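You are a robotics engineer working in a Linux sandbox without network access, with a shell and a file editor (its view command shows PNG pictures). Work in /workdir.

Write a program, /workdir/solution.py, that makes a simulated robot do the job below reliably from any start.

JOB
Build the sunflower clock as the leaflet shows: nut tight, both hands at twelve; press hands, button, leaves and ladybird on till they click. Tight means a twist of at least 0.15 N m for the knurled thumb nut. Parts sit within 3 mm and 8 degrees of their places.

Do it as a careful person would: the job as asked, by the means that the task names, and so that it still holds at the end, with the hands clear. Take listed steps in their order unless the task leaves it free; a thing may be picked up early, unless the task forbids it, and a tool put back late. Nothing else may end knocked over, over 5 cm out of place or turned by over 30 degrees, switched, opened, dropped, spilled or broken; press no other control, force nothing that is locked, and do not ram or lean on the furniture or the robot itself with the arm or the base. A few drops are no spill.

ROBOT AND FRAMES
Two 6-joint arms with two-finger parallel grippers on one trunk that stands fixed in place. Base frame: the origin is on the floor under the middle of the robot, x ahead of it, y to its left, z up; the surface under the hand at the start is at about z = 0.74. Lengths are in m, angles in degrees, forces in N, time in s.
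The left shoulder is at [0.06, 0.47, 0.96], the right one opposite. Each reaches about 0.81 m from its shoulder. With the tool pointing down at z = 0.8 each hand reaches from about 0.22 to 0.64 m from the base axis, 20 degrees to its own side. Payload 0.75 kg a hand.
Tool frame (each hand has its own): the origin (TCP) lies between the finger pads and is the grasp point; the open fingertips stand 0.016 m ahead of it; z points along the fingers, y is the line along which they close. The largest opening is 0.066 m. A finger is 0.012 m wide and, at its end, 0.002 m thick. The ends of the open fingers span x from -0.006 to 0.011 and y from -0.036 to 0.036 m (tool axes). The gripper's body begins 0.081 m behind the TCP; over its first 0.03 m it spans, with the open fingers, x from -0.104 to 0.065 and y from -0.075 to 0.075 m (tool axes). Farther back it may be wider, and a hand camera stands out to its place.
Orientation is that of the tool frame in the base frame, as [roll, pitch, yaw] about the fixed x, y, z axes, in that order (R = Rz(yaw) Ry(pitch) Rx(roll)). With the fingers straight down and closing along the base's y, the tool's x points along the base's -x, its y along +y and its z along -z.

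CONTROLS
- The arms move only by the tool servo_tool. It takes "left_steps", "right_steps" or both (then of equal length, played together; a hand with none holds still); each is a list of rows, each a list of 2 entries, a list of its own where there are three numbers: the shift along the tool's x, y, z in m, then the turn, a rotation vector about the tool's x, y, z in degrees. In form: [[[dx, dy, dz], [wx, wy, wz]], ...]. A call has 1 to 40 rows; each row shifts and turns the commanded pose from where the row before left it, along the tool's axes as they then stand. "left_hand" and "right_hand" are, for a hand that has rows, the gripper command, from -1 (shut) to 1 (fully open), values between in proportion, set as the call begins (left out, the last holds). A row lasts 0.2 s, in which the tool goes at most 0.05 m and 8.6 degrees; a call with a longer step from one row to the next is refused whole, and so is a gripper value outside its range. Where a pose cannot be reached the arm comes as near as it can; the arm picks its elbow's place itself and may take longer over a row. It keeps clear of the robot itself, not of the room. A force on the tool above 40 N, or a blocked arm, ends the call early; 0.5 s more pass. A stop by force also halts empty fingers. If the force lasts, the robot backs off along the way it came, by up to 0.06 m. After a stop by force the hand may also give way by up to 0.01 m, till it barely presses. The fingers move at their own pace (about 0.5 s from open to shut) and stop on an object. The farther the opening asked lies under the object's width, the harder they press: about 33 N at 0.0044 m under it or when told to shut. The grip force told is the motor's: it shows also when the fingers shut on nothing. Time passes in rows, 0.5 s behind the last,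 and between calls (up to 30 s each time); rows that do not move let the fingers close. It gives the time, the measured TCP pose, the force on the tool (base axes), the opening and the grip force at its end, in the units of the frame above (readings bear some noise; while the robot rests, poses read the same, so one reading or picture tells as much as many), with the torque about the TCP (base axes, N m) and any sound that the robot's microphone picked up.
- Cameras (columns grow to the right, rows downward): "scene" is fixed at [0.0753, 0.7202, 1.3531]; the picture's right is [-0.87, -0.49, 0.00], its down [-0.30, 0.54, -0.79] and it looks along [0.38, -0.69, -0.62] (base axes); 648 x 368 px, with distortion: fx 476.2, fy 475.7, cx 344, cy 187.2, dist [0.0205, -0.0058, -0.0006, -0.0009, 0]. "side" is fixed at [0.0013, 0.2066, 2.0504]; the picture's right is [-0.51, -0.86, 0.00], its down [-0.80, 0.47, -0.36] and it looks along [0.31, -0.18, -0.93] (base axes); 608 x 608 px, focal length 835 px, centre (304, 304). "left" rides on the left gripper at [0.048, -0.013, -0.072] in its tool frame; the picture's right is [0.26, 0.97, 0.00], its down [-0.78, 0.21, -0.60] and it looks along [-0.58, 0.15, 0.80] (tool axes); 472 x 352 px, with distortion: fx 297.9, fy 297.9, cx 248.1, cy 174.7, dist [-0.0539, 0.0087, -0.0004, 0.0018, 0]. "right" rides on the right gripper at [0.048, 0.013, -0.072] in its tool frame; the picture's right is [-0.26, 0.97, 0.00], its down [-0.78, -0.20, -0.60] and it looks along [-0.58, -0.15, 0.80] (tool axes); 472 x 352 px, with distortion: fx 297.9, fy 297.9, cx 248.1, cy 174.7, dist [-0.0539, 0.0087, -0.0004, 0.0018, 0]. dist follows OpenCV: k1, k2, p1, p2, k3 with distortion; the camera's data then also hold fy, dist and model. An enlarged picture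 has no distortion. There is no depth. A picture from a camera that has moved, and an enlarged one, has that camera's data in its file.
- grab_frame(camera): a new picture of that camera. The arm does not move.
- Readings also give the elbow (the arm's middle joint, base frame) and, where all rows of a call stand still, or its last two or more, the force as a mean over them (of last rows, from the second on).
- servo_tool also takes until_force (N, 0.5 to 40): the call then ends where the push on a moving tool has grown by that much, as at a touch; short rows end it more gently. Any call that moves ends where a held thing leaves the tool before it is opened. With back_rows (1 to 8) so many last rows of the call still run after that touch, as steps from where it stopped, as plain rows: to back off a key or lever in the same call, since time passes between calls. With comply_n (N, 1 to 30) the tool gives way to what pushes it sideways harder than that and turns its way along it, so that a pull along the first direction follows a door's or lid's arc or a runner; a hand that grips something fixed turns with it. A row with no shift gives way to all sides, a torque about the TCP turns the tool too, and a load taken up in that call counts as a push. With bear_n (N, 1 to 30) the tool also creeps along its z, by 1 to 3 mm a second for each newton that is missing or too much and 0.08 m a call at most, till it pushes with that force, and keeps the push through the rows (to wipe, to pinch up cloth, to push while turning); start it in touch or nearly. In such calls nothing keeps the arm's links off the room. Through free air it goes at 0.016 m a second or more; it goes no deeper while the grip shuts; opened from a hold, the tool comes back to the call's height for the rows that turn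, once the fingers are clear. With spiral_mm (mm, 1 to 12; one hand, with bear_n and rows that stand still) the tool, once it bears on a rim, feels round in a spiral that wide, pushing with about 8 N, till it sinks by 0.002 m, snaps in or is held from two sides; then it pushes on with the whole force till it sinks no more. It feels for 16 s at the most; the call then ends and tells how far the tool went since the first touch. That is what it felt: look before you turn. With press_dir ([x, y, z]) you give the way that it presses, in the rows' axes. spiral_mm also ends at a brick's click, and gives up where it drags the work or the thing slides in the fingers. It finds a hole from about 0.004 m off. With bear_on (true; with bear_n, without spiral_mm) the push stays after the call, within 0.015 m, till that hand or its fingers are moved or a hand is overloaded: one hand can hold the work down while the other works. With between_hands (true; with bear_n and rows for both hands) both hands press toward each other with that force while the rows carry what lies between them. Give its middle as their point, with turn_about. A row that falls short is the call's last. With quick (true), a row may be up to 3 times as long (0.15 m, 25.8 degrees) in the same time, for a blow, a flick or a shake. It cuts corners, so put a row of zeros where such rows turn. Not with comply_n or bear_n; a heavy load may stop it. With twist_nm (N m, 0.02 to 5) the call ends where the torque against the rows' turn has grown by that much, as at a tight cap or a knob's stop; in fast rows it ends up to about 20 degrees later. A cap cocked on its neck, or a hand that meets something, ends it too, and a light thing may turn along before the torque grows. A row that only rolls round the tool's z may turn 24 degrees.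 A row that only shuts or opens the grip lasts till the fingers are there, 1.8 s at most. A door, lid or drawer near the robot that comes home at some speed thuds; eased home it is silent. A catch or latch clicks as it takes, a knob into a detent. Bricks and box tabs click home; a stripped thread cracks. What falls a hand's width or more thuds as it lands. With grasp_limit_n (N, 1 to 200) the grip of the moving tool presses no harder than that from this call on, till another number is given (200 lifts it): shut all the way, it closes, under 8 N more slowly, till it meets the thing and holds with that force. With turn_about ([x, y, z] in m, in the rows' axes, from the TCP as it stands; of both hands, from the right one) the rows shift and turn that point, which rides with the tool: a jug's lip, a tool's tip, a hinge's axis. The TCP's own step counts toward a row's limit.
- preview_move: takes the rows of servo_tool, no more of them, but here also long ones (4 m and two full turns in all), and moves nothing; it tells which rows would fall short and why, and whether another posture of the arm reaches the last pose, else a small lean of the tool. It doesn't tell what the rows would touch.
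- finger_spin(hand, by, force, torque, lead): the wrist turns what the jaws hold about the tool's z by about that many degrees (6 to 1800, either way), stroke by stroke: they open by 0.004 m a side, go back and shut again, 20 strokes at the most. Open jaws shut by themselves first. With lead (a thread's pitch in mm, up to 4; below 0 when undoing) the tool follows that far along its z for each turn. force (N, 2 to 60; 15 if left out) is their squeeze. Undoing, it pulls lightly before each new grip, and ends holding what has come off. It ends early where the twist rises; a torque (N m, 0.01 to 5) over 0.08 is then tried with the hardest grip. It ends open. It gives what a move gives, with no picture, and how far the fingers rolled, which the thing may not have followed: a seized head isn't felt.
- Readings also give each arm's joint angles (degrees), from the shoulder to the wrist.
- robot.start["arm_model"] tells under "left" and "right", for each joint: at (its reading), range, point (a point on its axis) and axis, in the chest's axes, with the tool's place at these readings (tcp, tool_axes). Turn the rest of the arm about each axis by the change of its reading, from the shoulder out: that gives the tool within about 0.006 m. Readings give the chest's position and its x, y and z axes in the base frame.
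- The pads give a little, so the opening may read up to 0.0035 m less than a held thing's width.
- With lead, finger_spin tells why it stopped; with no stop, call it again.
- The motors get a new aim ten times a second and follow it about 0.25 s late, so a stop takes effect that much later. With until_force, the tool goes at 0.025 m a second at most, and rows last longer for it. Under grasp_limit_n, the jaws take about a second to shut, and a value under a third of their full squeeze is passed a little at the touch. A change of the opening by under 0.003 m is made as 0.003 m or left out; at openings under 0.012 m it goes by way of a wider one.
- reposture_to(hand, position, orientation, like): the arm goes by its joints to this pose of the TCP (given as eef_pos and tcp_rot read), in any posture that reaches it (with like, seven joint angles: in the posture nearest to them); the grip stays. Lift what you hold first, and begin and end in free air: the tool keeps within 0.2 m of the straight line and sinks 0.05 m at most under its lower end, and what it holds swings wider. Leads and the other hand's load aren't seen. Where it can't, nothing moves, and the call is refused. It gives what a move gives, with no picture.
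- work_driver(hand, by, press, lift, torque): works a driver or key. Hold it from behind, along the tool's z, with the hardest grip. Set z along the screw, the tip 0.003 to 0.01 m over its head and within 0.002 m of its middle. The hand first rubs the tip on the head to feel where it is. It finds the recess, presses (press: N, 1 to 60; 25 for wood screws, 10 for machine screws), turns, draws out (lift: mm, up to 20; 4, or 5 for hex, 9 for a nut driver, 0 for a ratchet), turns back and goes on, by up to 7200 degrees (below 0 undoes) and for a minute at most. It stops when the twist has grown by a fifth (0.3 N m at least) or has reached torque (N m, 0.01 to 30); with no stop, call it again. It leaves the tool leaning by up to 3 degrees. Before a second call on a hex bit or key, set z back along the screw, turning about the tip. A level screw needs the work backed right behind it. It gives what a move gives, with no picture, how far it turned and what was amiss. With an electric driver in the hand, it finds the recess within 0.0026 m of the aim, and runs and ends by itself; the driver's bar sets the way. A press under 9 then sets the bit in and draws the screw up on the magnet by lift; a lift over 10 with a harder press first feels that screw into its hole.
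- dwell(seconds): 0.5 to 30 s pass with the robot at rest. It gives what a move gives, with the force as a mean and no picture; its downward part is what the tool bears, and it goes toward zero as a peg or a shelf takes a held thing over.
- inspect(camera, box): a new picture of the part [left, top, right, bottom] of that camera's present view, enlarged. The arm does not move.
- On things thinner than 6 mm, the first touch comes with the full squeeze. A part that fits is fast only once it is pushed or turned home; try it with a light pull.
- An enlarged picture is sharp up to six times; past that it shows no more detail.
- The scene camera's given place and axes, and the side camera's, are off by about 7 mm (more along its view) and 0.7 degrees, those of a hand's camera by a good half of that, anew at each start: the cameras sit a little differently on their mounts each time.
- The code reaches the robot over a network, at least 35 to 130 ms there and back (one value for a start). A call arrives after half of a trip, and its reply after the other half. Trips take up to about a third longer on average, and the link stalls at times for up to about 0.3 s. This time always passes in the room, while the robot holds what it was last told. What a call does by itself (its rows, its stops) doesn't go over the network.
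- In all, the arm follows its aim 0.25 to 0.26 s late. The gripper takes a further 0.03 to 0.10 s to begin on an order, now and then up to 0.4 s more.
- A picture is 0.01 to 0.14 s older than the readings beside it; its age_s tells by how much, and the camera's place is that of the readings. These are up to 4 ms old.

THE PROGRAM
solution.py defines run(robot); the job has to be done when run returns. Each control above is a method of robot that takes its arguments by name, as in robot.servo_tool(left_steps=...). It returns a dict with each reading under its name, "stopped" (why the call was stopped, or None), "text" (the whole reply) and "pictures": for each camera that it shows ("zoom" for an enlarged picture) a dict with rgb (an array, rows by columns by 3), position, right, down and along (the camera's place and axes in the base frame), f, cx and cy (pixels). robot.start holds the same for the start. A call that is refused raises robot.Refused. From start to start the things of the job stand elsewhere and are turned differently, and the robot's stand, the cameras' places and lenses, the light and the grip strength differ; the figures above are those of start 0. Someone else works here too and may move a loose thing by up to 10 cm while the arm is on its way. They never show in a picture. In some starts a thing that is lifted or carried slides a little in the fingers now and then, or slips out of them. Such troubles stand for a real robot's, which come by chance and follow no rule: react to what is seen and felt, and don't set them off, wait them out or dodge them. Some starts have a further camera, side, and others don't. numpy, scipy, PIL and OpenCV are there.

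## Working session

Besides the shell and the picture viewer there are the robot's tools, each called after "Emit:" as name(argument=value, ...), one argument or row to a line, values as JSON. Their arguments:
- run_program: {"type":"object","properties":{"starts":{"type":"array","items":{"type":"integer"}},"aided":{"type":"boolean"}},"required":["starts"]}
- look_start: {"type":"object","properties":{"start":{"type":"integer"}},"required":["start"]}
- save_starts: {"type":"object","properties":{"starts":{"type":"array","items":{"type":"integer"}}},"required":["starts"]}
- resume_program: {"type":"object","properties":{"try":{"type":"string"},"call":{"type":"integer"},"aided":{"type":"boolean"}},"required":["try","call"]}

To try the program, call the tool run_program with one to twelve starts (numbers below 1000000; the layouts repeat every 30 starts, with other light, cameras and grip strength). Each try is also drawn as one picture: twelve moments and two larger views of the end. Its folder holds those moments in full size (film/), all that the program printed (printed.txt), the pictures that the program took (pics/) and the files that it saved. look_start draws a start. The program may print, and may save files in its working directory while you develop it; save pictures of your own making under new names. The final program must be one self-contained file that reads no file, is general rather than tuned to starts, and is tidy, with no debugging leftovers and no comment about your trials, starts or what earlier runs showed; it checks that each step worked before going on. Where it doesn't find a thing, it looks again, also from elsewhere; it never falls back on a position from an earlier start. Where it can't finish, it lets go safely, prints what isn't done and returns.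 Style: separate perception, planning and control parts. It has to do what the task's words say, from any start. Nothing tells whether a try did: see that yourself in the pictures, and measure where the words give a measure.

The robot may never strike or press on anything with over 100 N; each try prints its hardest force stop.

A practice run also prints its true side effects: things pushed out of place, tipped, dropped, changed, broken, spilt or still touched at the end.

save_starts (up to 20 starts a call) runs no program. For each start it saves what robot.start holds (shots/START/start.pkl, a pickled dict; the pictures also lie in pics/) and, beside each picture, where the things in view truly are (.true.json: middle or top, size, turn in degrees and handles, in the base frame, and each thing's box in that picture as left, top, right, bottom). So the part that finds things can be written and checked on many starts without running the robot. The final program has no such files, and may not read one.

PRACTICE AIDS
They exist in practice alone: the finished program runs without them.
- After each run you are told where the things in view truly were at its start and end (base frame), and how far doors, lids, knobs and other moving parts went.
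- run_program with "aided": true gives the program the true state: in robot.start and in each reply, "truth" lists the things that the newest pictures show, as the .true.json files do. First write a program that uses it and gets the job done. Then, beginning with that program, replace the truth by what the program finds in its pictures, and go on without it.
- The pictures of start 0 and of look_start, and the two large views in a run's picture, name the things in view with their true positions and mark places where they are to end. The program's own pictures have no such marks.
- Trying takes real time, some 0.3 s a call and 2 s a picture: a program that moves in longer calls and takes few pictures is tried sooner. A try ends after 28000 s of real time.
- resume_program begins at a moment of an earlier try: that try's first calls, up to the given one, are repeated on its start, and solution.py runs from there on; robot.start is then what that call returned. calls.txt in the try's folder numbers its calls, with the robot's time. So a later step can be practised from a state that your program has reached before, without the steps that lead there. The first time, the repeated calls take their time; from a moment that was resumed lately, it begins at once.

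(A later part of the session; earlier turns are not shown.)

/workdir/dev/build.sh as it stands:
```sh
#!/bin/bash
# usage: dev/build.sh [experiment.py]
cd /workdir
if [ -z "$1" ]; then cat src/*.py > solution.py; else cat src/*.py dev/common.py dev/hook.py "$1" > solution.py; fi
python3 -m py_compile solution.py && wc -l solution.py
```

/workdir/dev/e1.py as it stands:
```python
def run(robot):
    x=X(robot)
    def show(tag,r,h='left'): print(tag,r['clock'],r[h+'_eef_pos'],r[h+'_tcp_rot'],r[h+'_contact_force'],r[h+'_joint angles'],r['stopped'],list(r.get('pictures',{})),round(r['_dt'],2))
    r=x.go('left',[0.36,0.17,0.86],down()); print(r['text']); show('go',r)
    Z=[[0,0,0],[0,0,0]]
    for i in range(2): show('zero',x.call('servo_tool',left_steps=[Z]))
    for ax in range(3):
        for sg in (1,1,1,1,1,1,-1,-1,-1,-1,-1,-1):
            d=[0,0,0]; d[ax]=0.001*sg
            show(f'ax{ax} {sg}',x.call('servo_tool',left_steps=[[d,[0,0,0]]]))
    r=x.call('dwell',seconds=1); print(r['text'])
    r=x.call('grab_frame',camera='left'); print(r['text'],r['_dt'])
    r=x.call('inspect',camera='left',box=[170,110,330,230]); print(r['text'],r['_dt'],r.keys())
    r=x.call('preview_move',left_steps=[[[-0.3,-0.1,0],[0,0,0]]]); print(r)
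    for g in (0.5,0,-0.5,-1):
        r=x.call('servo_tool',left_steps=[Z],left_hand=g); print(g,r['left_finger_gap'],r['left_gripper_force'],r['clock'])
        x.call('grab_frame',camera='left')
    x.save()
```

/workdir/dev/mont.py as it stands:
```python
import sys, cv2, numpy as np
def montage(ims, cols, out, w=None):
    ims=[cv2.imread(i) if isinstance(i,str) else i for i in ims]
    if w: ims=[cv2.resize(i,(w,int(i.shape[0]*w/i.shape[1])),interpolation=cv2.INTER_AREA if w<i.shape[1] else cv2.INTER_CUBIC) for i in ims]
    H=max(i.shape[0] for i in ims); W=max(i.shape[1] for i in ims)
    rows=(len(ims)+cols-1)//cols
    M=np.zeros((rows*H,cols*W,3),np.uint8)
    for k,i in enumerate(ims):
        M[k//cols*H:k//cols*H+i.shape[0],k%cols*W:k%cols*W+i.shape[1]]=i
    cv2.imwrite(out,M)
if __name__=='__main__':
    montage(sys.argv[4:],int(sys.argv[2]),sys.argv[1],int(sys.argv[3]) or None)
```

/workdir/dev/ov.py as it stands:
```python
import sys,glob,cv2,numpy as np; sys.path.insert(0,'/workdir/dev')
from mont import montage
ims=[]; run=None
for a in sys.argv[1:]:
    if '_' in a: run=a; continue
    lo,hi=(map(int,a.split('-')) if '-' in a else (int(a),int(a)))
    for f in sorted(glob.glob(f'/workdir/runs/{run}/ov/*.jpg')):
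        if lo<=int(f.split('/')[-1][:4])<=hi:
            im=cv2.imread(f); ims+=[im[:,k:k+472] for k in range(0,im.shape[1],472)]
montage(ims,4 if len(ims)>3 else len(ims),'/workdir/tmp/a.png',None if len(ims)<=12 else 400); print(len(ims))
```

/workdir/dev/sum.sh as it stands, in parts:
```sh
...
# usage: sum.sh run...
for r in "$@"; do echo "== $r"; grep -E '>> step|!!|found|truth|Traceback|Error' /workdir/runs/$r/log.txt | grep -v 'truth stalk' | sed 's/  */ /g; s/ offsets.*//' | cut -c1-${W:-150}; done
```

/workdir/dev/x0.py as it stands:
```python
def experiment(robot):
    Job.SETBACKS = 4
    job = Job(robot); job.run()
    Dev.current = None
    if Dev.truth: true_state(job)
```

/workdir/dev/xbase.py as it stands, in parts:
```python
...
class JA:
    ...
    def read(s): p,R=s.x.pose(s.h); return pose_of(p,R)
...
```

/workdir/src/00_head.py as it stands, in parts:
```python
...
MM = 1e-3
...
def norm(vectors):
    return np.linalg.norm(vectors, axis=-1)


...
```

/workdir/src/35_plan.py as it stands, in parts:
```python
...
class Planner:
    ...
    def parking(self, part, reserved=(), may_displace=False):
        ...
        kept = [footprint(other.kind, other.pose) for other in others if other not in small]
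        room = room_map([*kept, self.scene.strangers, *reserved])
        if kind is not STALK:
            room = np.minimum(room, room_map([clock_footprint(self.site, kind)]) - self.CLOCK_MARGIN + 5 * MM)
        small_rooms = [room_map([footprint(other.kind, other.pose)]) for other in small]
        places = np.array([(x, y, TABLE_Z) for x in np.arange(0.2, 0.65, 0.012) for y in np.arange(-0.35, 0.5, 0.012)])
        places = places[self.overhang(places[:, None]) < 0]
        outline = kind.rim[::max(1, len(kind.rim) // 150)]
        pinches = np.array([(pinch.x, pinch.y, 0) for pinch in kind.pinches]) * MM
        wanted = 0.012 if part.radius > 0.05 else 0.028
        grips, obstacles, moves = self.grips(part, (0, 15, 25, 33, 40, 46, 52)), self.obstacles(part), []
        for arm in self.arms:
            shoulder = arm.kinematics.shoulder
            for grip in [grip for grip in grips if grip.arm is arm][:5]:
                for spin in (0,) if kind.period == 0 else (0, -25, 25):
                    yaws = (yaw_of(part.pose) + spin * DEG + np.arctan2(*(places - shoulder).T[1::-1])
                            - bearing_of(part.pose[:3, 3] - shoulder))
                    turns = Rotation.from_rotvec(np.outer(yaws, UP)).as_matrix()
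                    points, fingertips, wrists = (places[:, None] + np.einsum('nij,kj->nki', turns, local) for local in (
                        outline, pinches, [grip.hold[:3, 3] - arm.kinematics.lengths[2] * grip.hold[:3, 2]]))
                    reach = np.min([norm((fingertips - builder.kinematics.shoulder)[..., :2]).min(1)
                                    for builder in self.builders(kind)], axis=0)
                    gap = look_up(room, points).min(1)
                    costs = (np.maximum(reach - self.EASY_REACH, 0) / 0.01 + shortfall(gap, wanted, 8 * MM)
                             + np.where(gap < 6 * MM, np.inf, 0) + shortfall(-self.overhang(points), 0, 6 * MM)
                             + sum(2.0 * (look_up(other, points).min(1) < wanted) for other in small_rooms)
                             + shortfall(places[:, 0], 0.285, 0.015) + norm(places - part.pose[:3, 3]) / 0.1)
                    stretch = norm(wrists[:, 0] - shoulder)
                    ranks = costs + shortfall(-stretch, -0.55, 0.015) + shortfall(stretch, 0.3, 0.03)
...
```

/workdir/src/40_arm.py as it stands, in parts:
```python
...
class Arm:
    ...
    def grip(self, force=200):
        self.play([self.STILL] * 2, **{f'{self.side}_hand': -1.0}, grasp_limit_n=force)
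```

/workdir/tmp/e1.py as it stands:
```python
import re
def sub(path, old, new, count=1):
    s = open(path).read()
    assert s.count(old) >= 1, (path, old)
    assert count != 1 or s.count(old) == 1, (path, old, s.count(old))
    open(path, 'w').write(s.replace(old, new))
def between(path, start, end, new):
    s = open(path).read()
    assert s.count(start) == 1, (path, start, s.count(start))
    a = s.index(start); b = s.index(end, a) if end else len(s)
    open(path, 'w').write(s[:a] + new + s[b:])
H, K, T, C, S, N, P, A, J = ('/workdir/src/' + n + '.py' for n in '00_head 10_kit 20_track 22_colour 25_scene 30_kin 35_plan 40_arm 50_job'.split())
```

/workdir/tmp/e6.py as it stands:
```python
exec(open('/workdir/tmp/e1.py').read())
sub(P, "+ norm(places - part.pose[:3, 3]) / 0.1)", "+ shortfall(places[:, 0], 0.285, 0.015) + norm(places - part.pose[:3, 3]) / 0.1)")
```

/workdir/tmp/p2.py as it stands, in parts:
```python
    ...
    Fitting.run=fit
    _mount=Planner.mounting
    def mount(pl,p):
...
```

View /workdir/tmp/a.png

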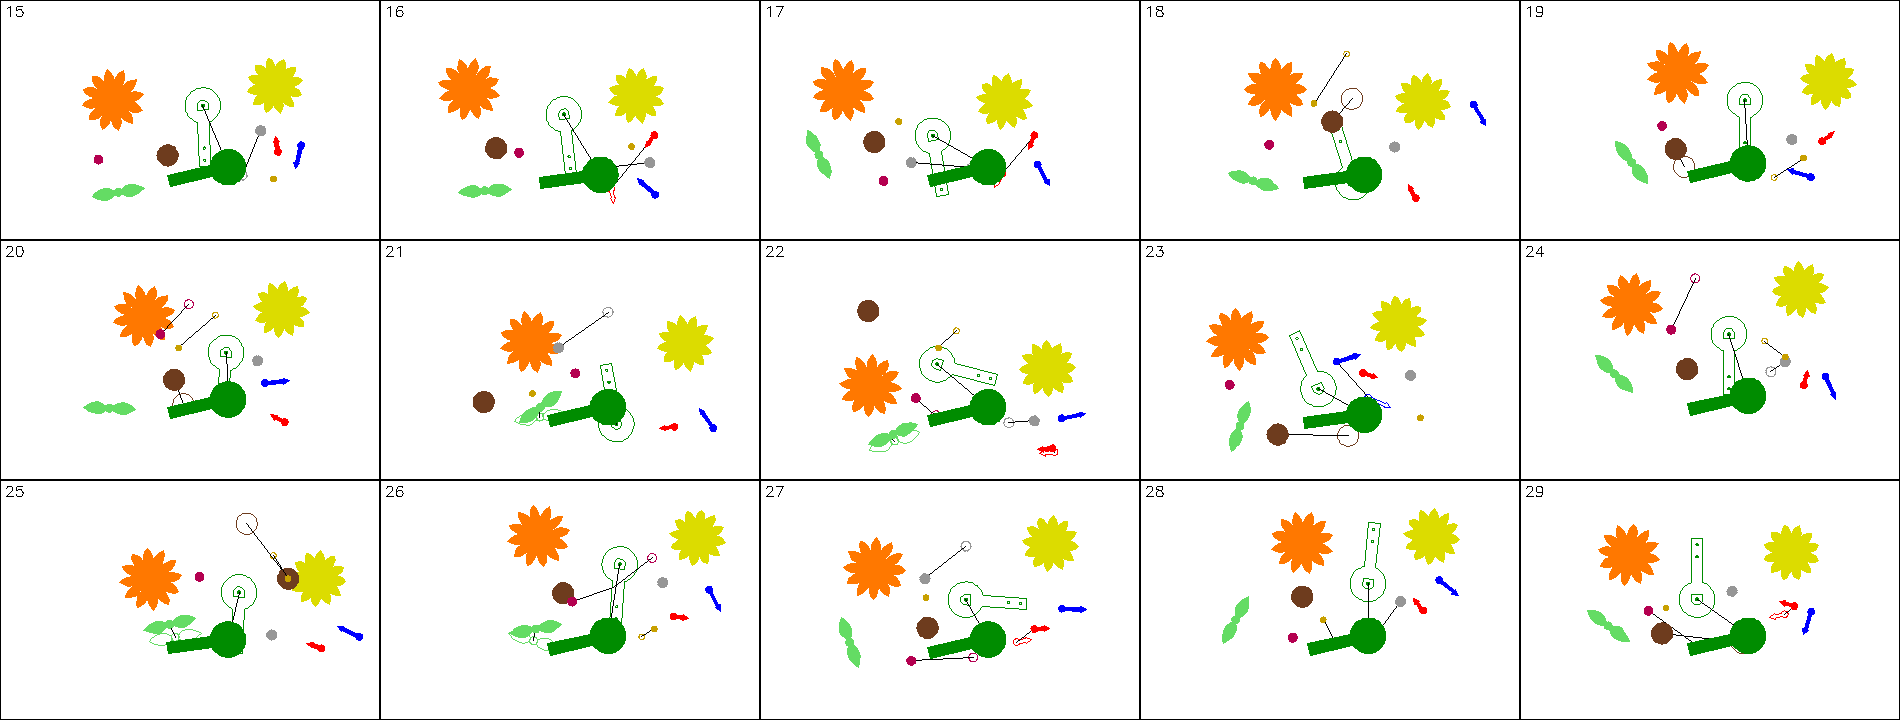

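```bash
cd /workdir; cat > tmp/e7.py <<'EOF'
exec(open('/workdir/tmp/e1.py').read())
sub(P, "pinches = np.array([(pinch.x, pinch.y, 0) for pinch in kind.pinches]) * MM", "pinched = np.mean([(pinch.x, pinch.y, 0) for pinch in kind.pinches], axis=0) * MM")
sub(P, "outline, pinches, [grip.hold", "outline, [pinched], [grip.hold")
sub(P, "norm((fingertips - builder.kinematics.shoulder)[..., :2]).min(1)", "norm((fingertips[:, 0] - builder.kinematics.shoulder)[:, :2])")
EOF
python3 tmp/e7.py; dev/build.sh dev/x0.py; sed -i 's/^    _mount=Planner.mounting/    _mount=globals().get("_mount") or Planner.mounting/' tmp/p2.py; python3 tmp/p2.py 13 22 26 3 | uniq | cut -c1-200
```

```text
2426 solution.py
13 [0.35 0.  ] 103 thum:l0/2 hour:r0/2 butt:r0/3 stal:l0/2 numb:r25/8 seed:l33/3 5s
    hour hand [ 0.2  -0.17] 7 right 0 115.2 tilt 0 strain 0.0 clr -16 deck -16 strain 0.0 clr 7 deck 110
    button [0.52 0.08] -73 left 45 13.1 tilt 0 strain 11.7 clr 23 deck 288 strain 0.0 clr 5 deck 101
    leaves [0.23 0.25] -80 left 210 59.7 tilt 0 strain 0.0 clr -11 deck -11 strain 0.0 clr 4 deck 51
22 [0.32 0.  ] 103 thum:r0/1 lady:l0/1 stal:l0/2 hour:r25/18 butt:l15/1 leav:l46/21 5s
    numbered petal ring [ 0.61 -0.23] -9 right 165 4.2 tilt 0 strain 0.1 clr 32 deck 322 strain 1.9 clr 2 deck 200
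26 [0.35 0.  ] 103 butt:r0/0 leav:l0/0 stal:l15/5 [numb 4] lady:r15/13 lady:l25/3 4s
    leaves [0.24 0.23] -108 left -10 56.0 tilt 0 strain 0.0 clr -10 deck -10 strain 0.0 clr 4 deck 66
3 [0.32 0.  ] 103 thum:r0/1 butt:r0/2 stal:l0/2 seed:l25/2 leav:l33/8 4s
```

Emit:
run_program(
  starts=[2,5,9,12,22,26,3,13],
  aided=true,
)

```text
start 2: the program ran to its end; ended at 1237 s after 1004 calls; force stops 0; side effects: none; picture: runs/029_start2/film.png
truly, at the start (base frame, m): clock stalk middle [0.455, 0.1, 0.787], turned -90.0 degrees; large petal ring middle [0.588, 0.32, 0.745], turned 87.0 degrees; numbered petal ring middle [0.614, -0.142, 0.745], turned 91.0 degrees; seed disc middle [0.492, -0.006, 0.746], turned 44.0 degrees; knurled thumb nut middle [0.606, 0.039, 0.745], turned -169.0 degrees; short hour hand middle [0.48, -0.111, 0.745], turned 25.0 degrees; long minute hand middle [0.354, -0.143, 0.745], turned 99.0 degrees; centre button middle [0.384, 0.214, 0.747], turned -25.0 degrees; leaf pair middle [0.41, 0.32, 0.746], turned -94.0 degrees; foam ladybird middle [0.332, 0.227, 0.749], turned -158.0 degrees; spire middle [0.382, 0.485, 0.758], turned -90.0 degrees; onion dome middle [0.432, 0.555, 0.77], turned -90.0 degrees
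truly, at the end (base frame, m): clock stalk middle [0.322, 0.073, 0.787], turned -172.0 degrees; large petal ring middle [0.33, 0.017, 0.767], turned -172.0 degrees; numbered petal ring middle [0.331, 0.016, 0.778], turned -172.0 degrees; seed disc middle [0.33, 0.017, 0.79], turned 111.0 degrees; knurled thumb nut middle [0.33, 0.016, 0.801], turned 120.0 degrees; short hour hand middle [0.333, 0.001, 0.814], turned -171.0 degrees; long minute hand middle [0.334, -0.011, 0.824], turned -172.0 degrees; centre button middle [0.33, 0.016, 0.836], turned 148.0 degrees; leaf pair middle [0.314, 0.127, 0.768], turned 8.0 degrees; foam ladybird middle [0.31, 0.159, 0.771], turned 15.0 degrees; spire middle [0.382, 0.485, 0.758], turned -90.0 degrees; onion dome middle [0.432, 0.555, 0.77], turned -90.0 degrees; lotus petal middle [0.558, -0.549, 0.788], turned -90.0 degrees; lotus petal middle [0.558, -0.625, 0.788], turned -90.0 degrees; lotus petal middle [0.558, -0.701, 0.788], turned -90.0 degrees; pavilion roof middle [0.582, 0.545, 0.763], turned -86.0 degrees
The clock is built.
calls 1004 real 1470 cpu 201

start 5: the program ran to its end; ended at 910 s after 916 calls; force stops 0; side effects: none; picture: runs/029_start5/film.png
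truly, at the start (base frame, m): clock stalk middle [0.349, 0.015, 0.787], turned -89.0 degrees; large petal ring middle [0.476, 0.231, 0.745], turned -103.0 degrees; numbered petal ring middle [0.511, -0.22, 0.745], turned 65.0 degrees; seed disc middle [0.518, -0.037, 0.746], turned -109.0 degrees; knurled thumb nut middle [0.251, -0.077, 0.745], turned 17.0 degrees; short hour hand middle [0.273, -0.151, 0.745], turned -28.0 degrees; long minute hand middle [0.334, -0.251, 0.745], turned -166.0 degrees; centre button middle [0.341, -0.107, 0.747], turned 56.0 degrees; leaf pair middle [0.278, 0.272, 0.746], turned 56.0 degrees; foam ladybird middle [0.325, 0.128, 0.749], turned 11.0 degrees; spire middle [0.282, 0.385, 0.758], turned -90.0 degrees
truly, at the end (base frame, m): clock stalk middle [0.314, 0.063, 0.787], turned -167.0 degrees; large petal ring middle [0.327, 0.008, 0.767], turned -167.0 degrees; numbered petal ring middle [0.328, 0.002, 0.787], turned -167.0 degrees; seed disc middle [0.518, -0.037, 0.746], turned -109.0 degrees; knurled thumb nut middle [0.251, -0.077, 0.745], turned 17.0 degrees; short hour hand middle [0.273, -0.151, 0.745], turned -28.0 degrees; long minute hand middle [0.334, -0.251, 0.745], turned -166.0 degrees; centre button middle [0.341, -0.107, 0.747], turned 56.0 degrees; leaf pair middle [0.278, 0.272, 0.746], turned 56.0 degrees; foam ladybird middle [0.356, 0.193, 0.749], turned 21.0 degrees; flower urn middle [0.287, 0.535, 0.776], turned -90.0 degrees; onion dome middle [0.332, 0.455, 0.77], turned -90.0 degrees; spire middle [0.282, 0.385, 0.758], turned -90.0 degrees; lotus petal middle [0.458, -0.649, 0.788], turned -90.0 degrees; pavilion roof middle [0.482, 0.445, 0.763], turned -86.0 degrees; pavilion floor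 middle [0.427, 0.67, 0.754], turned -90.0 degrees
Setback: the numbered petal ring does not go on.
Setback: the stalk is not to be seen.
Setback: the stalk is not to be seen.
Setback: the stalk is not to be seen.
Not done: numbered petal ring, seed disc, thumb nut, hour hand, minute hand, button, leaves, ladybird.
calls 916 real 956 cpu 181

start 9: the program ran to its end; ended at 1834 s after 1513 calls; force stops 0; side effects: none; picture: runs/029_start9/film.png
truly, at the start (base frame, m): clock stalk middle [0.359, 0.074, 0.787], turned -101.0 degrees; large petal ring middle [0.456, 0.265, 0.745], turned 57.0 degrees; numbered petal ring middle [0.409, -0.279, 0.745], turned -165.0 degrees; seed disc middle [0.436, -0.121, 0.746], turned -81.0 degrees; knurled thumb nut middle [0.427, -0.055, 0.745], turned -77.0 degrees; short hour hand middle [0.257, -0.043, 0.745], turned 167.0 degrees; long minute hand middle [0.254, -0.147, 0.745], turned -171.0 degrees; centre button middle [0.313, -0.042, 0.747], turned -95.0 degrees; leaf pair middle [0.262, 0.272, 0.746], turned 88.0 degrees; foam ladybird middle [0.527, 0.021, 0.749], turned -23.0 degrees; spire middle [0.282, 0.435, 0.758], turned -90.0 degrees; lotus petal middle [0.458, -0.599, 0.788], turned -90.0 degrees; leaflet middle [0.754, 0.094, 0.873], turned -84.0 degrees
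truly, at the end (base frame, m): clock stalk middle [0.297, 0.087, 0.787], turned 166.0 degrees; large petal ring middle [0.283, 0.031, 0.767], turned 166.0 degrees; numbered petal ring middle [0.283, 0.031, 0.778], turned 166.0 degrees; seed disc middle [0.283, 0.031, 0.79], turned -7.0 degrees; knurled thumb nut middle [0.283, 0.031, 0.8], turned -145.0 degrees; short hour hand middle [0.355, 0.15, 0.745], turned -146.0 degrees; long minute hand middle [0.254, -0.147, 0.745], turned -171.0 degrees; centre button middle [0.298, -0.121, 0.747], turned -100.0 degrees; leaf pair middle [0.262, 0.272, 0.746], turned 88.0 degrees; foam ladybird middle [0.527, 0.021, 0.749], turned -23.0 degrees; flower urn middle [0.287, 0.585, 0.776], turned -90.0 degrees; onion dome middle [0.332, 0.505, 0.77], turned -90.0 degrees; spire middle [0.282, 0.435, 0.758], turned -90.0 degrees; lotus petal middle [0.458, -0.599, 0.788], turned -90.0 degrees; lotus petal middle [0.458, -0.675, 0.788], turned -90.0 degrees; pavilion roof middle [0.482, 0.495, 0.763], turned -86.0 degrees
Setback: the thumb nut does not get tight.
Setback: the thumb nut does not get tight.
Setback: the fingers have missed the stalk.
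Setback: the fingers have missed the stalk.
Not done: thumb nut, hour hand, minute hand, button, leaves, ladybird.
calls 1513 real 2347 cpu 232

start 12: the program ran to its end; ended at 1126 s after 871 calls; force stops 0; side effects: none; picture: runs/029_start12/film.png
truly, at the start (base frame, m): clock stalk middle [0.379, 0.222, 0.787], turned -72.0 degrees; large petal ring middle [0.544, 0.407, 0.745], turned 80.0 degrees; numbered petal ring middle [0.529, 0.025, 0.745], turned -149.0 degrees; seed disc middle [0.547, 0.22, 0.746], turned 180.0 degrees; knurled thumb nut middle [0.297, 0.038, 0.745], turned -46.0 degrees; short hour hand middle [0.311, -0.1, 0.745], turned -61.0 degrees; long minute hand middle [0.252, -0.105, 0.745], turned 179.0 degrees; centre button middle [0.231, 0.179, 0.747], turned -16.0 degrees; leaf pair middle [0.265, 0.39, 0.746], turned -112.0 degrees; foam ladybird middle [0.357, 0.395, 0.749], turned 53.0 degrees; spire middle [0.282, 0.535, 0.758], turned -90.0 degrees; onion dome middle [0.332, 0.605, 0.77], turned -90.0 degrees; pavilion roof middle [0.482, 0.595, 0.763], turned -86.0 degrees; flower urn middle [0.287, 0.685, 0.776], turned -90.0 degrees
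truly, at the end (base frame, m): clock stalk middle [0.295, 0.075, 0.787], turned -169.0 degrees; large petal ring middle [0.306, 0.018, 0.767], turned -169.0 degrees; numbered petal ring middle [0.306, 0.018, 0.778], turned -169.0 degrees; seed disc middle [0.305, 0.017, 0.79], turned -168.0 degrees; knurled thumb nut middle [0.305, 0.018, 0.801], turned 109.0 degrees; short hour hand middle [0.308, 0.002, 0.814], turned -171.0 degrees; long minute hand middle [0.31, -0.009, 0.824], turned -171.0 degrees; centre button middle [0.305, 0.018, 0.836], turned 24.0 degrees; leaf pair middle [0.284, 0.128, 0.768], turned -170.0 degrees; foam ladybird middle [0.278, 0.159, 0.771], turned 170.0 degrees; lotus petal middle [0.458, -0.499, 0.788], turned -90.0 degrees; spire middle [0.282, 0.535, 0.758], turned -90.0 degrees; lotus petal middle [0.458, -0.575, 0.788], turned -90.0 degrees; onion dome middle [0.332, 0.605, 0.77], turned -90.0 degrees; flower urn middle [0.287, 0.685, 0.776], turned -90.0 degrees; lotus petal middle [0.458, -0.651, 0.788], turned -90.0 degrees
The clock is built.
calls 871 real 1356 cpu 156

start 22: the program ran to its end; ended at 1142 s after 1010 calls; force stops 0; side effects: none; picture: runs/029_start22/film.png
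truly, at the start (base frame, m): clock stalk middle [0.418, 0.078, 0.787], turned -15.0 degrees; large petal ring middle [0.376, 0.309, 0.745], turned -169.0 degrees; numbered petal ring middle [0.422, -0.157, 0.745], turned -178.0 degrees; seed disc middle [0.573, 0.315, 0.746], turned 120.0 degrees; knurled thumb nut middle [0.279, -0.055, 0.745], turned 174.0 degrees; short hour hand middle [0.2, -0.159, 0.745], turned 7.0 degrees; long minute hand middle [0.296, -0.221, 0.745], turned -169.0 degrees; centre button middle [0.521, 0.083, 0.747], turned -73.0 degrees; leaf pair middle [0.231, 0.246, 0.746], turned -80.0 degrees; foam ladybird middle [0.299, 0.137, 0.749], turned -146.0 degrees; leaflet middle [0.665, 0.007, 0.873], turned -91.0 degrees
truly, at the end (base frame, m): clock stalk middle [0.309, 0.05, 0.787], turned -165.0 degrees; large petal ring middle [0.325, -0.006, 0.767], turned -165.0 degrees; numbered petal ring middle [0.324, -0.006, 0.778], turned -165.0 degrees; seed disc middle [0.325, -0.006, 0.79], turned 174.0 degrees; knurled thumb nut middle [0.324, -0.005, 0.801], turned -26.0 degrees; short hour hand middle [0.328, -0.021, 0.814], turned -166.0 degrees; long minute hand middle [0.331, -0.032, 0.824], turned -167.0 degrees; centre button middle [0.324, -0.005, 0.836], turned 16.0 degrees; leaf pair middle [0.295, 0.103, 0.768], turned 15.0 degrees; foam ladybird middle [0.286, 0.134, 0.771], turned 168.0 degrees; lotus petal middle [0.408, -0.599, 0.788], turned -90.0 degrees; onion dome middle [0.282, 0.505, 0.77], turned -90.0 degrees; flower urn middle [0.237, 0.585, 0.776], turned -90.0 degrees; spire middle [0.232, 0.435, 0.758], turned -90.0 degrees; lotus petal middle [0.408, -0.675, 0.788], turned -90.0 degrees; pavilion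 roof middle [0.432, 0.495, 0.763], turned -86.0 degrees
The clock is built.
calls 1010 real 1355 cpu 153

start 26: the program ran to its end; ended at 1807 s after 1497 calls; force stops 0; side effects: none; picture: runs/029_start26/film.png
truly, at the start (base frame, m): clock stalk middle [0.481, -0.027, 0.787], turned -94.0 degrees; large petal ring middle [0.612, 0.183, 0.745], turned 85.0 degrees; numbered petal ring middle [0.608, -0.235, 0.745], turned -9.0 degrees; seed disc middle [0.462, 0.118, 0.746], turned -48.0 degrees; knurled thumb nut middle [0.49, -0.144, 0.745], turned -87.0 degrees; short hour hand middle [0.399, -0.188, 0.745], turned 174.0 degrees; long minute hand middle [0.447, -0.279, 0.745], turned 118.0 degrees; centre button middle [0.347, -0.089, 0.747], turned -22.0 degrees; leaf pair middle [0.337, 0.196, 0.746], turned 63.0 degrees; foam ladybird middle [0.555, -0.116, 0.749], turned 140.0 degrees; spire middle [0.382, 0.335, 0.758], turned -90.0 degrees; onion dome middle [0.432, 0.405, 0.77], turned -90.0 degrees
truly, at the end (base frame, m): clock stalk middle [0.352, 0.038, 0.787], turned -166.0 degrees; large petal ring middle [0.366, -0.018, 0.767], turned -167.0 degrees; numbered petal ring middle [0.366, -0.017, 0.778], turned -167.0 degrees; seed disc middle [0.366, -0.018, 0.79], turned 171.0 degrees; knurled thumb nut middle [0.366, -0.017, 0.801], turned -119.0 degrees; short hour hand middle [0.369, -0.033, 0.814], turned -166.0 degrees; long minute hand middle [0.372, -0.044, 0.824], turned -166.0 degrees; centre button middle [0.366, -0.017, 0.836], turned -59.0 degrees; leaf pair middle [0.339, 0.091, 0.768], turned 14.0 degrees; foam ladybird middle [0.331, 0.122, 0.771], turned 49.0 degrees; flower urn middle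 [0.387, 0.485, 0.776], turned -90.0 degrees; onion dome middle [0.432, 0.405, 0.77], turned -90.0 degrees; spire middle [0.382, 0.335, 0.758], turned -90.0 degrees; pavilion floor middle [0.527, 0.62, 0.754], turned -90.0 degrees; lotus petal middle [0.558, -0.699, 0.788], turned -90.0 degrees; pavilion roof middle [0.582, 0.395, 0.763], turned -86.0 degrees
Setback: the numbered petal ring is lost from sight.
The clock is built.
calls 1497 real 1977 cpu 270

start 3: the program ran to its end; ended at 1242 s after 1128 calls; force stops 0; side effects: none; picture: runs/029_start3/film.png
truly, at the start (base frame, m): clock stalk middle [0.373, 0.063, 0.787], turned -95.0 degrees; large petal ring middle [0.411, 0.26, 0.745], turned 81.0 degrees; numbered petal ring middle [0.491, -0.115, 0.745], turned 167.0 degrees; seed disc middle [0.554, 0.093, 0.746], turned 77.0 degrees; knurled thumb nut middle [0.347, -0.049, 0.745], turned -138.0 degrees; short hour hand middle [0.303, -0.127, 0.745], turned -10.0 degrees; long minute hand middle [0.291, -0.206, 0.745], turned 133.0 degrees; centre button middle [0.285, -0.028, 0.747], turned 41.0 degrees; leaf pair middle [0.238, 0.227, 0.746], turned -108.0 degrees; foam ladybird middle [0.302, 0.392, 0.749], turned 83.0 degrees; spire middle [0.282, 0.435, 0.758], turned -90.0 degrees
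truly, at the end (base frame, m): clock stalk middle [0.296, 0.051, 0.787], turned -172.0 degrees; large petal ring middle [0.304, -0.006, 0.767], turned -174.0 degrees; numbered petal ring middle [0.304, -0.006, 0.778], turned -173.0 degrees; seed disc middle [0.304, -0.006, 0.79], turned 87.0 degrees; knurled thumb nut middle [0.304, -0.006, 0.801], turned -175.0 degrees; short hour hand middle [0.306, -0.022, 0.814], turned -173.0 degrees; long minute hand middle [0.307, -0.034, 0.824], turned -173.0 degrees; centre button middle [0.304, -0.006, 0.836], turned 5.0 degrees; leaf pair middle [0.289, 0.105, 0.768], turned -174.0 degrees; foam ladybird middle [0.285, 0.137, 0.771], turned 167.0 degrees; onion dome middle [0.332, 0.505, 0.77], turned -90.0 degrees; spire middle [0.282, 0.435, 0.758], turned -90.0 degrees; lotus petal middle [0.458, -0.599, 0.788], turned -90.0 degrees; lotus petal middle [0.458, -0.675, 0.788], turned -90.0 degrees; pavilion roof middle [0.482, 0.495, 0.763], turned -86.0 degrees; lotus petal middle [0.458, -0.751, 0.788], turned -90.0 degrees
The clock is built.
calls 1128 real 1443 cpu 161

start 13: the program ran to its end; ended at 1448 s after 1101 calls; force stops 0; side effects: none; picture: runs/029_start13/film.png
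truly, at the start (base frame, m): clock stalk middle [0.409, 0.166, 0.787], turned -92.0 degrees; large petal ring middle [0.551, 0.334, 0.745], turned 157.0 degrees; numbered petal ring middle [0.584, -0.099, 0.745], turned 6.0 degrees; seed disc middle [0.601, 0.09, 0.746], turned 34.0 degrees; knurled thumb nut middle [0.344, 0.068, 0.745], turned 7.0 degrees; short hour hand middle [0.366, -0.019, 0.745], turned 98.0 degrees; long minute hand middle [0.402, -0.108, 0.745], turned 103.0 degrees; centre button middle [0.388, -0.064, 0.747], turned -13.0 degrees; leaf pair middle [0.398, 0.34, 0.746], turned -100.0 degrees; foam ladybird middle [0.377, 0.465, 0.749], turned -176.0 degrees; spire middle [0.332, 0.535, 0.758], turned -90.0 degrees
truly, at the end (base frame, m): clock stalk middle [0.332, 0.073, 0.787], turned -167.0 degrees; large petal ring middle [0.345, 0.018, 0.767], turned -168.0 degrees; numbered petal ring middle [0.345, 0.018, 0.778], turned -168.0 degrees; seed disc middle [0.344, 0.018, 0.79], turned -126.0 degrees; knurled thumb nut middle [0.345, 0.017, 0.801], turned 112.0 degrees; short hour hand middle [0.348, 0.002, 0.814], turned -167.0 degrees; long minute hand middle [0.351, -0.01, 0.824], turned -168.0 degrees; centre button middle [0.345, 0.017, 0.836], turned -20.0 degrees; leaf pair middle [0.32, 0.126, 0.768], turned 12.0 degrees; foam ladybird middle [0.314, 0.158, 0.771], turned -121.0 degrees; spire middle [0.332, 0.535, 0.758], turned -90.0 degrees; onion dome middle [0.382, 0.605, 0.77], turned -90.0 degrees; lotus petal middle [0.508, -0.499, 0.788], turned -90.0 degrees; lotus petal middle [0.508, -0.575, 0.788], turned -90.0 degrees; lotus petal middle [0.508, -0.651, 0.788], turned -90.0 degrees; petal rack middle [0.547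, -0.575, 0.753], turned -90.0 degrees
The clock is built.
calls 1101 real 1575 cpu 172
```

```bash
cd /workdir; cat dev/show.sh; grep -nE '>> (step|take|aim|lower|release|let_go|survey|inspect)|!!|found|  at |hold|truth|FAILED|gate|felt|on post' runs/029_start5/log.txt | sed 's/  */ /g; s/corr.*//; s/offsets.*//' | cut -d: -f2- | awk '/step numbered/{p=1} p' | cut -c1-130 | head -90
```

```text
#!/bin/bash
# usage: show.sh run from to [a|s]   a = all lines, s = short (no fit lines)
awk -F'[][]' -v a=$2 -v b=$3 '$2>=a && $2<=b' /workdir/runs/$1/log.txt | case "$4" in a) cat;; s) grep -v '  ~ ' | awk '!/  \. / || /STOP|heard|reach|bear_n/';; *) awk '!/  \. / || /STOP|heard|reach|bear_n/';; esac | sed 's/  */ /g; s/\[ /[/g; s/ \]/]/g' | cut -c1-${W:-170}
[209] >> step numbered petal ring
[209] >> take numbered petal ring right tilt 0 cost 2.3
[224] hold [ 0.2 -0.2 0.1 -0.5 -0.5 0. ] gap 48.4
[227] hold [ 0.1 -0.2 0.1 -0.6 -0.5 0.1] gap 48.4
[234] at [ 0.1 3.3 76.8 0.5 -0.1 -0.5] h 109.8 
[234] >> aim 
[246] at [-0.7 0. 15.9 -0.9 0.3 0.8] h 48.9 
[250] at [-0.9 1.3 12.6 -0.8 0.6 1. ] h 45.6 
[256] at [-0.8 1.4 13.9 -1.3 0.5 1.1] h 46.9 
[260] at [-1.3 1.3 15.1 -0.2 -0.1 -0.3] h 48.1 
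[266] at [-0.7 1.7 13.1 -0.4 -0.1 -0.3] h 46.1 
[269] at [ 0.4 4.7 9.8 -0.2 -0.6 -0.5] h 42.8 
[269] >> aim 
[277] at [-0.4 1.3 16.1 -0.8 -0.5 -0.2] h 49.1 
[282] at [-0.6 1.4 14.5 -1.2 -0.6 -0.3] h 47.5 
[289] at [-0.8 1.3 14. -0.7 -0.3 -0.6] h 47.0 
[294] at [-1. 1.3 13. -0.9 -0.2 -0.4] h 46.0 
[301] at [-0.6 0.8 14.1 -1.4 -0.4 -0.6] h 47.1 
[304] at [ 1.1 2.7 9.7 -1.7 -1.5 -0.8] h 42.7 
[304] >> aim 
[312] at [-0.8 1.3 15.1 -0.9 -0.4 -0.1] h 48.1 
[316] at [-0.5 1.9 13.6 -1.2 -0.6 -0.3] h 46.6 
[325] at [-0.3 1.8 14. -0.6 -0. -0.2] h 47.0 
[329] at [-0.9 1.5 13.9 -0.9 0. -0.1] h 46.9 
[338] at [-0.4 1.2 14.1 -1.7 -0.2 -0.2] h 47.1 
[341] at [ 1. 3.9 9.5 -4.5 -3.5 -0. ] h 42.5 
[341] >> aim 
[356] at [-1. 1.2 14.4 -0.1 -1. -0.4] h 47.4 
[361] at [-0.4 2. 14.8 0.1 -1.2 -0.3] h 47.8 
[368] at [-1.1 1.5 13.1 -0.4 -0.9 -0.2] h 46.1 
[376] at [-0.6 1.3 14.6 -1.2 -1.2 -0.5] h 47.6 
[385] at [-0.8 1. 13.1 -0.3 0.1 0.1] h 46.1 
[388] at [-0.4 3.2 9.7 -0.9 -0.9 0.1] h 42.7 
[388] >> aim 
[397] at [-0.8 0.8 15.9 -0.7 -1.1 -0.5] h 48.9 
[407] at [-0.8 1.2 14.6 -0.8 -0.8 -0.4] h 47.6 
[412] at [-0.7 1.5 15. -1.2 -1.1 -0.3] h 48.0 
[418] at [-0.5 1.7 14.9 0. -0.3 -0.3] h 47.9 
[432] at [-0.5 0.8 15.3 -1. -0.2 -0.5] h 48.3 
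[435] at [ 0.4 4.4 9.7 -0.8 -0.9 -0.5] h 42.7 
[435] >> aim 
[449] at [-0.8 1.2 16.1 -1.3 -0.9 -0.3] h 49.1 
[453] at [ 0.3 2. 13.6 0.3 -0.7 -0.4] h 46.6 
[458] at [-1. 2.1 13.7 -0. -0. -0.2] h 46.7 
[465] at [-0.7 1.2 14.1 -0.8 0.1 0.1] h 47.1 
[470] at [-0.2 1.5 12.9 -1.3 -0.1 -0. ] h 45.9 
[473] at [ 1.2 4. 9.5 -1. -0.4 0.1] h 42.5 
[473] >> aim 
[487] at [-1.1 1.2 16.2 -0.6 -1. -0.3] h 49.2 
[493] at [-0.9 1. 13.6 -1.2 -0.7 -0.2] h 46.6 
[499] at [-0.9 1.5 15.2 -1.7 -0.6 -0.1] h 48.2 
[503] at [-0.8 1.1 14.8 -0.3 0.1 -0.2] h 47.8 
[508] at [-1.1 1.4 16. -0.4 -0.1 -0.3] h 49.0 
[511] at [ 0.8 5.1 10. -2.3 -2.3 -0.2] h 43.0 
[511] >> aim 
[517] at [-1.1 1.3 15.6 -1.3 -1.2 -0.3] h 48.6 
[522] at [-0.6 0.9 13.2 -0.3 -0.7 -0.3] h 46.2 
[527] at [-0.9 1.5 13. -0.4 -0.5 0.1] h 46.0 
[534] at [-0.4 1.5 15.4 -1. -0.6 -0.1] h 48.4 
[547] at [-0.4 1.6 14.8 -0.4 -0.1 -0.3] h 47.8 
[550] at [ 1.5 3.7 9.7 -0.9 -1.1 -0. ] h 42.7 
[550] gate 44 end
[550] !! setback step the numbered petal ring does not go on
[551] truth stalk [326.89 7.17 740. ] -167.00 tilt 0 mine [327.71 4.97 739.96] -167.40
[551] truth numbered petal ring [ 0.83 4.09 38. ] 0.0 tilt 3 age 0 mine [-58.11 -0.04 2. ] 47.1 163.5
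[551] >> let_go left
[553] >> let_go right
[555] >> survey
[671] !! setback survey the stalk is not to be seen
[672] found stal 0.00/1770 seed 0.86/2 thum 0.85/1 hour 0.99/2 minu 0.99/1 butt 0.94/0 leav 0.87/2 lady 0.99/2 
[672] >> let_go left
[674] >> let_go right
[676] >> survey
[791] !! setback survey the stalk is not to be seen
[792] found stal 0.00/1770 seed 0.89/2 thum 0.87/1 hour 0.99/2 minu 0.99/1 butt 0.90/0 leav 0.86/2 lady 1.00/2 
[792] >> let_go left
[794] >> let_go right
[796] >> survey
[910] !! setback survey the stalk is not to be seen
[911] found stal 0.00/1770 seed 0.88/2 thum 0.89/1 hour 0.98/2 minu 0.99/1 butt 0.94/0 leav 0.86/2 lady 1.00/2 
[911] >> let_go left
[913] >> let_go right
[916] truth stalk [326.89 7.17 740. ] -167.00 tilt 0 mine [ 0. 0. -1000.] 0.00
[916] truth large petal ring [-0.29 -0.79 22. ] 0.0 tilt 0 age 0 mine [ 0.17 -0.18 22.01] 0.2 0.0
[916] truth numbered petal ring [ 0.08 5.29 32. ] 0.0 tilt 8 age 0 mine [ 1.45 3.73 42.75] -0.0 1.4
```

```bash
cd /workdir; W=150 dev/show.sh 029_start5 224 304 | grep -v '>> aim' | head -60; grep 'truth stalk' runs/029_start5/log.txt | head -3; python3 dev/ov.py 029_start5 282 301 304
```

```text
[224] ~ sight_held_numbered 0.85 tries 1
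[224] hold [0.2 -0.2 0.1 -0.5 -0.5 0.] gap 48.4
[227] ~ sight_held_numbered 0.84 tries 1
[227] hold [0.1 -0.2 0.1 -0.6 -0.5 0.1] gap 48.4
[228] ~ sight_stalk 0.92 tries 1
[228] >> post_lookout left numbered petal ring 
[232] ~ sight_stalk 0.84 tries 1
[234] ~ watch_numbered+stalk 0.84 0.92 0.67 0.84 tries 7
[234] at [0.1 3.3 76.8 0.5 -0.1 -0.5] h 109.8 corr [-0.4 -0.3 -0.5 -0.3 0.4 0.] [-2. 0.7 0.5 -0.2 0. -0.]
[244] settled [-0.2 0.3 -0.8] 0.8
[246] ~ watch_numbered+stalk 0.81 0.82 0.76 0.41 tries 5
[246] at [-0.7 0. 15.9 -0.9 0.3 0.8] h 48.9 corr [-0.6 -0.4 -0.1 -0. 0.2 -0.1] [-0.4 0.5 -1.2 -0. 0.1 -0.1]
[248] settled [-0.2 0.3 -1.7] 1.4
[250] ~ watch_numbered+stalk 0.80 0.86 0.77 0.47 tries 5
[250] at [-0.9 1.3 12.6 -0.8 0.6 1.] h 45.6 corr [-0.4 -0.1 -0.5 -0.1 0.3 -0.1] [-0.3 0.4 -1.6 -0. 0.2 -0.1]
[254] settled [0.4 0.1 0.2] 1.8
[256] ~ watch_numbered+stalk 0.80 0.85 0.77 0.47 tries 5
[256] at [-0.8 1.4 13.9 -1.3 0.5 1.1] h 46.9 corr [-0.6 0.2 -0.3 -0.1 0.3 -0.1] [-0.4 0.5 -1.5 0. 0.2 -0.1]
[258] settled [0.2 0.4 1.] 0.3
[260] ~ watch_numbered+stalk 0.76 0.85 0.79 0.52 tries 4
[260] at [-1.3 1.3 15.1 -0.2 -0.1 -0.3] h 48.1 corr [-0.6 0. -0.5 -0.1 0.2 -0.1] [-1. 0.5 -0.9 0. 0.2 -0.1]
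[264] settled [0.1 0.1 -0.8] 0.4
[266] ~ watch_numbered+stalk 0.78 0.86 0.81 0.47 tries 5
[266] at [-0.7 1.7 13.1 -0.4 -0.1 -0.3] h 46.1 corr [-0.6 -0. -0.4 -0.1 0.3 -0.1] [-0.7 0.5 -1.3 0. 0.2 -0.]
[269] ~ watch_numbered+stalk 0.77 0.80 0.76 0.44 tries 5
[269] at [0.4 4.7 9.8 -0.2 -0.6 -0.5] h 42.8 corr [-0.5 0.2 -0.5 -0.1 0.3 -0.1] [-0.7 0.5 -1.3 0.1 0.2 -0.1]
[275] settled [-0.4 -0.2 1.4] 0.2
[277] ~ watch_numbered+stalk 0.78 0.85 0.80 0.48 tries 5
[277] at [-0.4 1.3 16.1 -0.8 -0.5 -0.2] h 49.1 corr [-0.2 0.1 -0.3 -0.1 0.3 -0.1] [-0.6 0.3 -1.5 0. 0.2 -0.]
[280] settled [0.2 0. 0.2] 1.3
[282] ~ watch_numbered+stalk 0.77 0.83 0.84 0.44 tries 5
[282] at [-0.6 1.4 14.5 -1.2 -0.6 -0.3] h 47.5 corr [-0.3 0.3 -0.2 -0.1 0.3 -0.1] [-0.5 0.4 -1.4 0. 0.2 -0.]
[287] settled [0.1 -0.2 -0.3] 0.9
[289] ~ watch_numbered+stalk 0.78 0.85 0.79 0.48 tries 5
[289] at [-0.8 1.3 14. -0.7 -0.3 -0.6] h 47.0 corr [-0.4 0.1 -0.6 -0.1 0.2 -0.1] [-1. 0.4 -1. 0. 0.2 -0.]
[292] settled [0.3 0.3 -0.9] 1.1
[294] ~ watch_numbered+stalk 0.77 0.85 0.77 0.51 tries 4
[294] at [-1. 1.3 13. -0.9 -0.2 -0.4] h 46.0 corr [-0.5 0.1 -0.5 -0.1 0.3 -0.1] [-1. 0.4 -0.9 0. 0.2 -0.1]
[299] settled [-0.3 0.3 0.2] 1.4
[301] ~ watch_numbered+stalk 0.78 0.84 0.82 0.49 tries 5
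[301] at [-0.6 0.8 14.1 -1.4 -0.4 -0.6] h 47.1 corr [-0.5 -0.1 -0.3 -0.1 0.3 -0.1] [-0.7 0.5 -1.1 0. 0.2 -0.]
[304] ~ watch_numbered+stalk 0.78 0.83 0.74 0.42 tries 5
[304] at [1.1 2.7 9.7 -1.7 -1.5 -0.8] h 42.7 corr [-0.6 0.2 -0.5 -0.2 0.3 -0.1] [-0.6 0.4 -1.3 0.1 0.2 -0.1]
[209]    truth stalk [328.86   8.4  740.  ] -166.00 tilt 0 mine [328.93   6.68 740.  ] -166.78
[551]    truth stalk [326.89   7.17 740.  ] -167.00 tilt 0 mine [327.71   4.97 739.96] -167.40
[916]    truth stalk [326.89   7.17 740.  ] -167.00 tilt 0 mine [    0.     0. -1000.] 0.00
6
```

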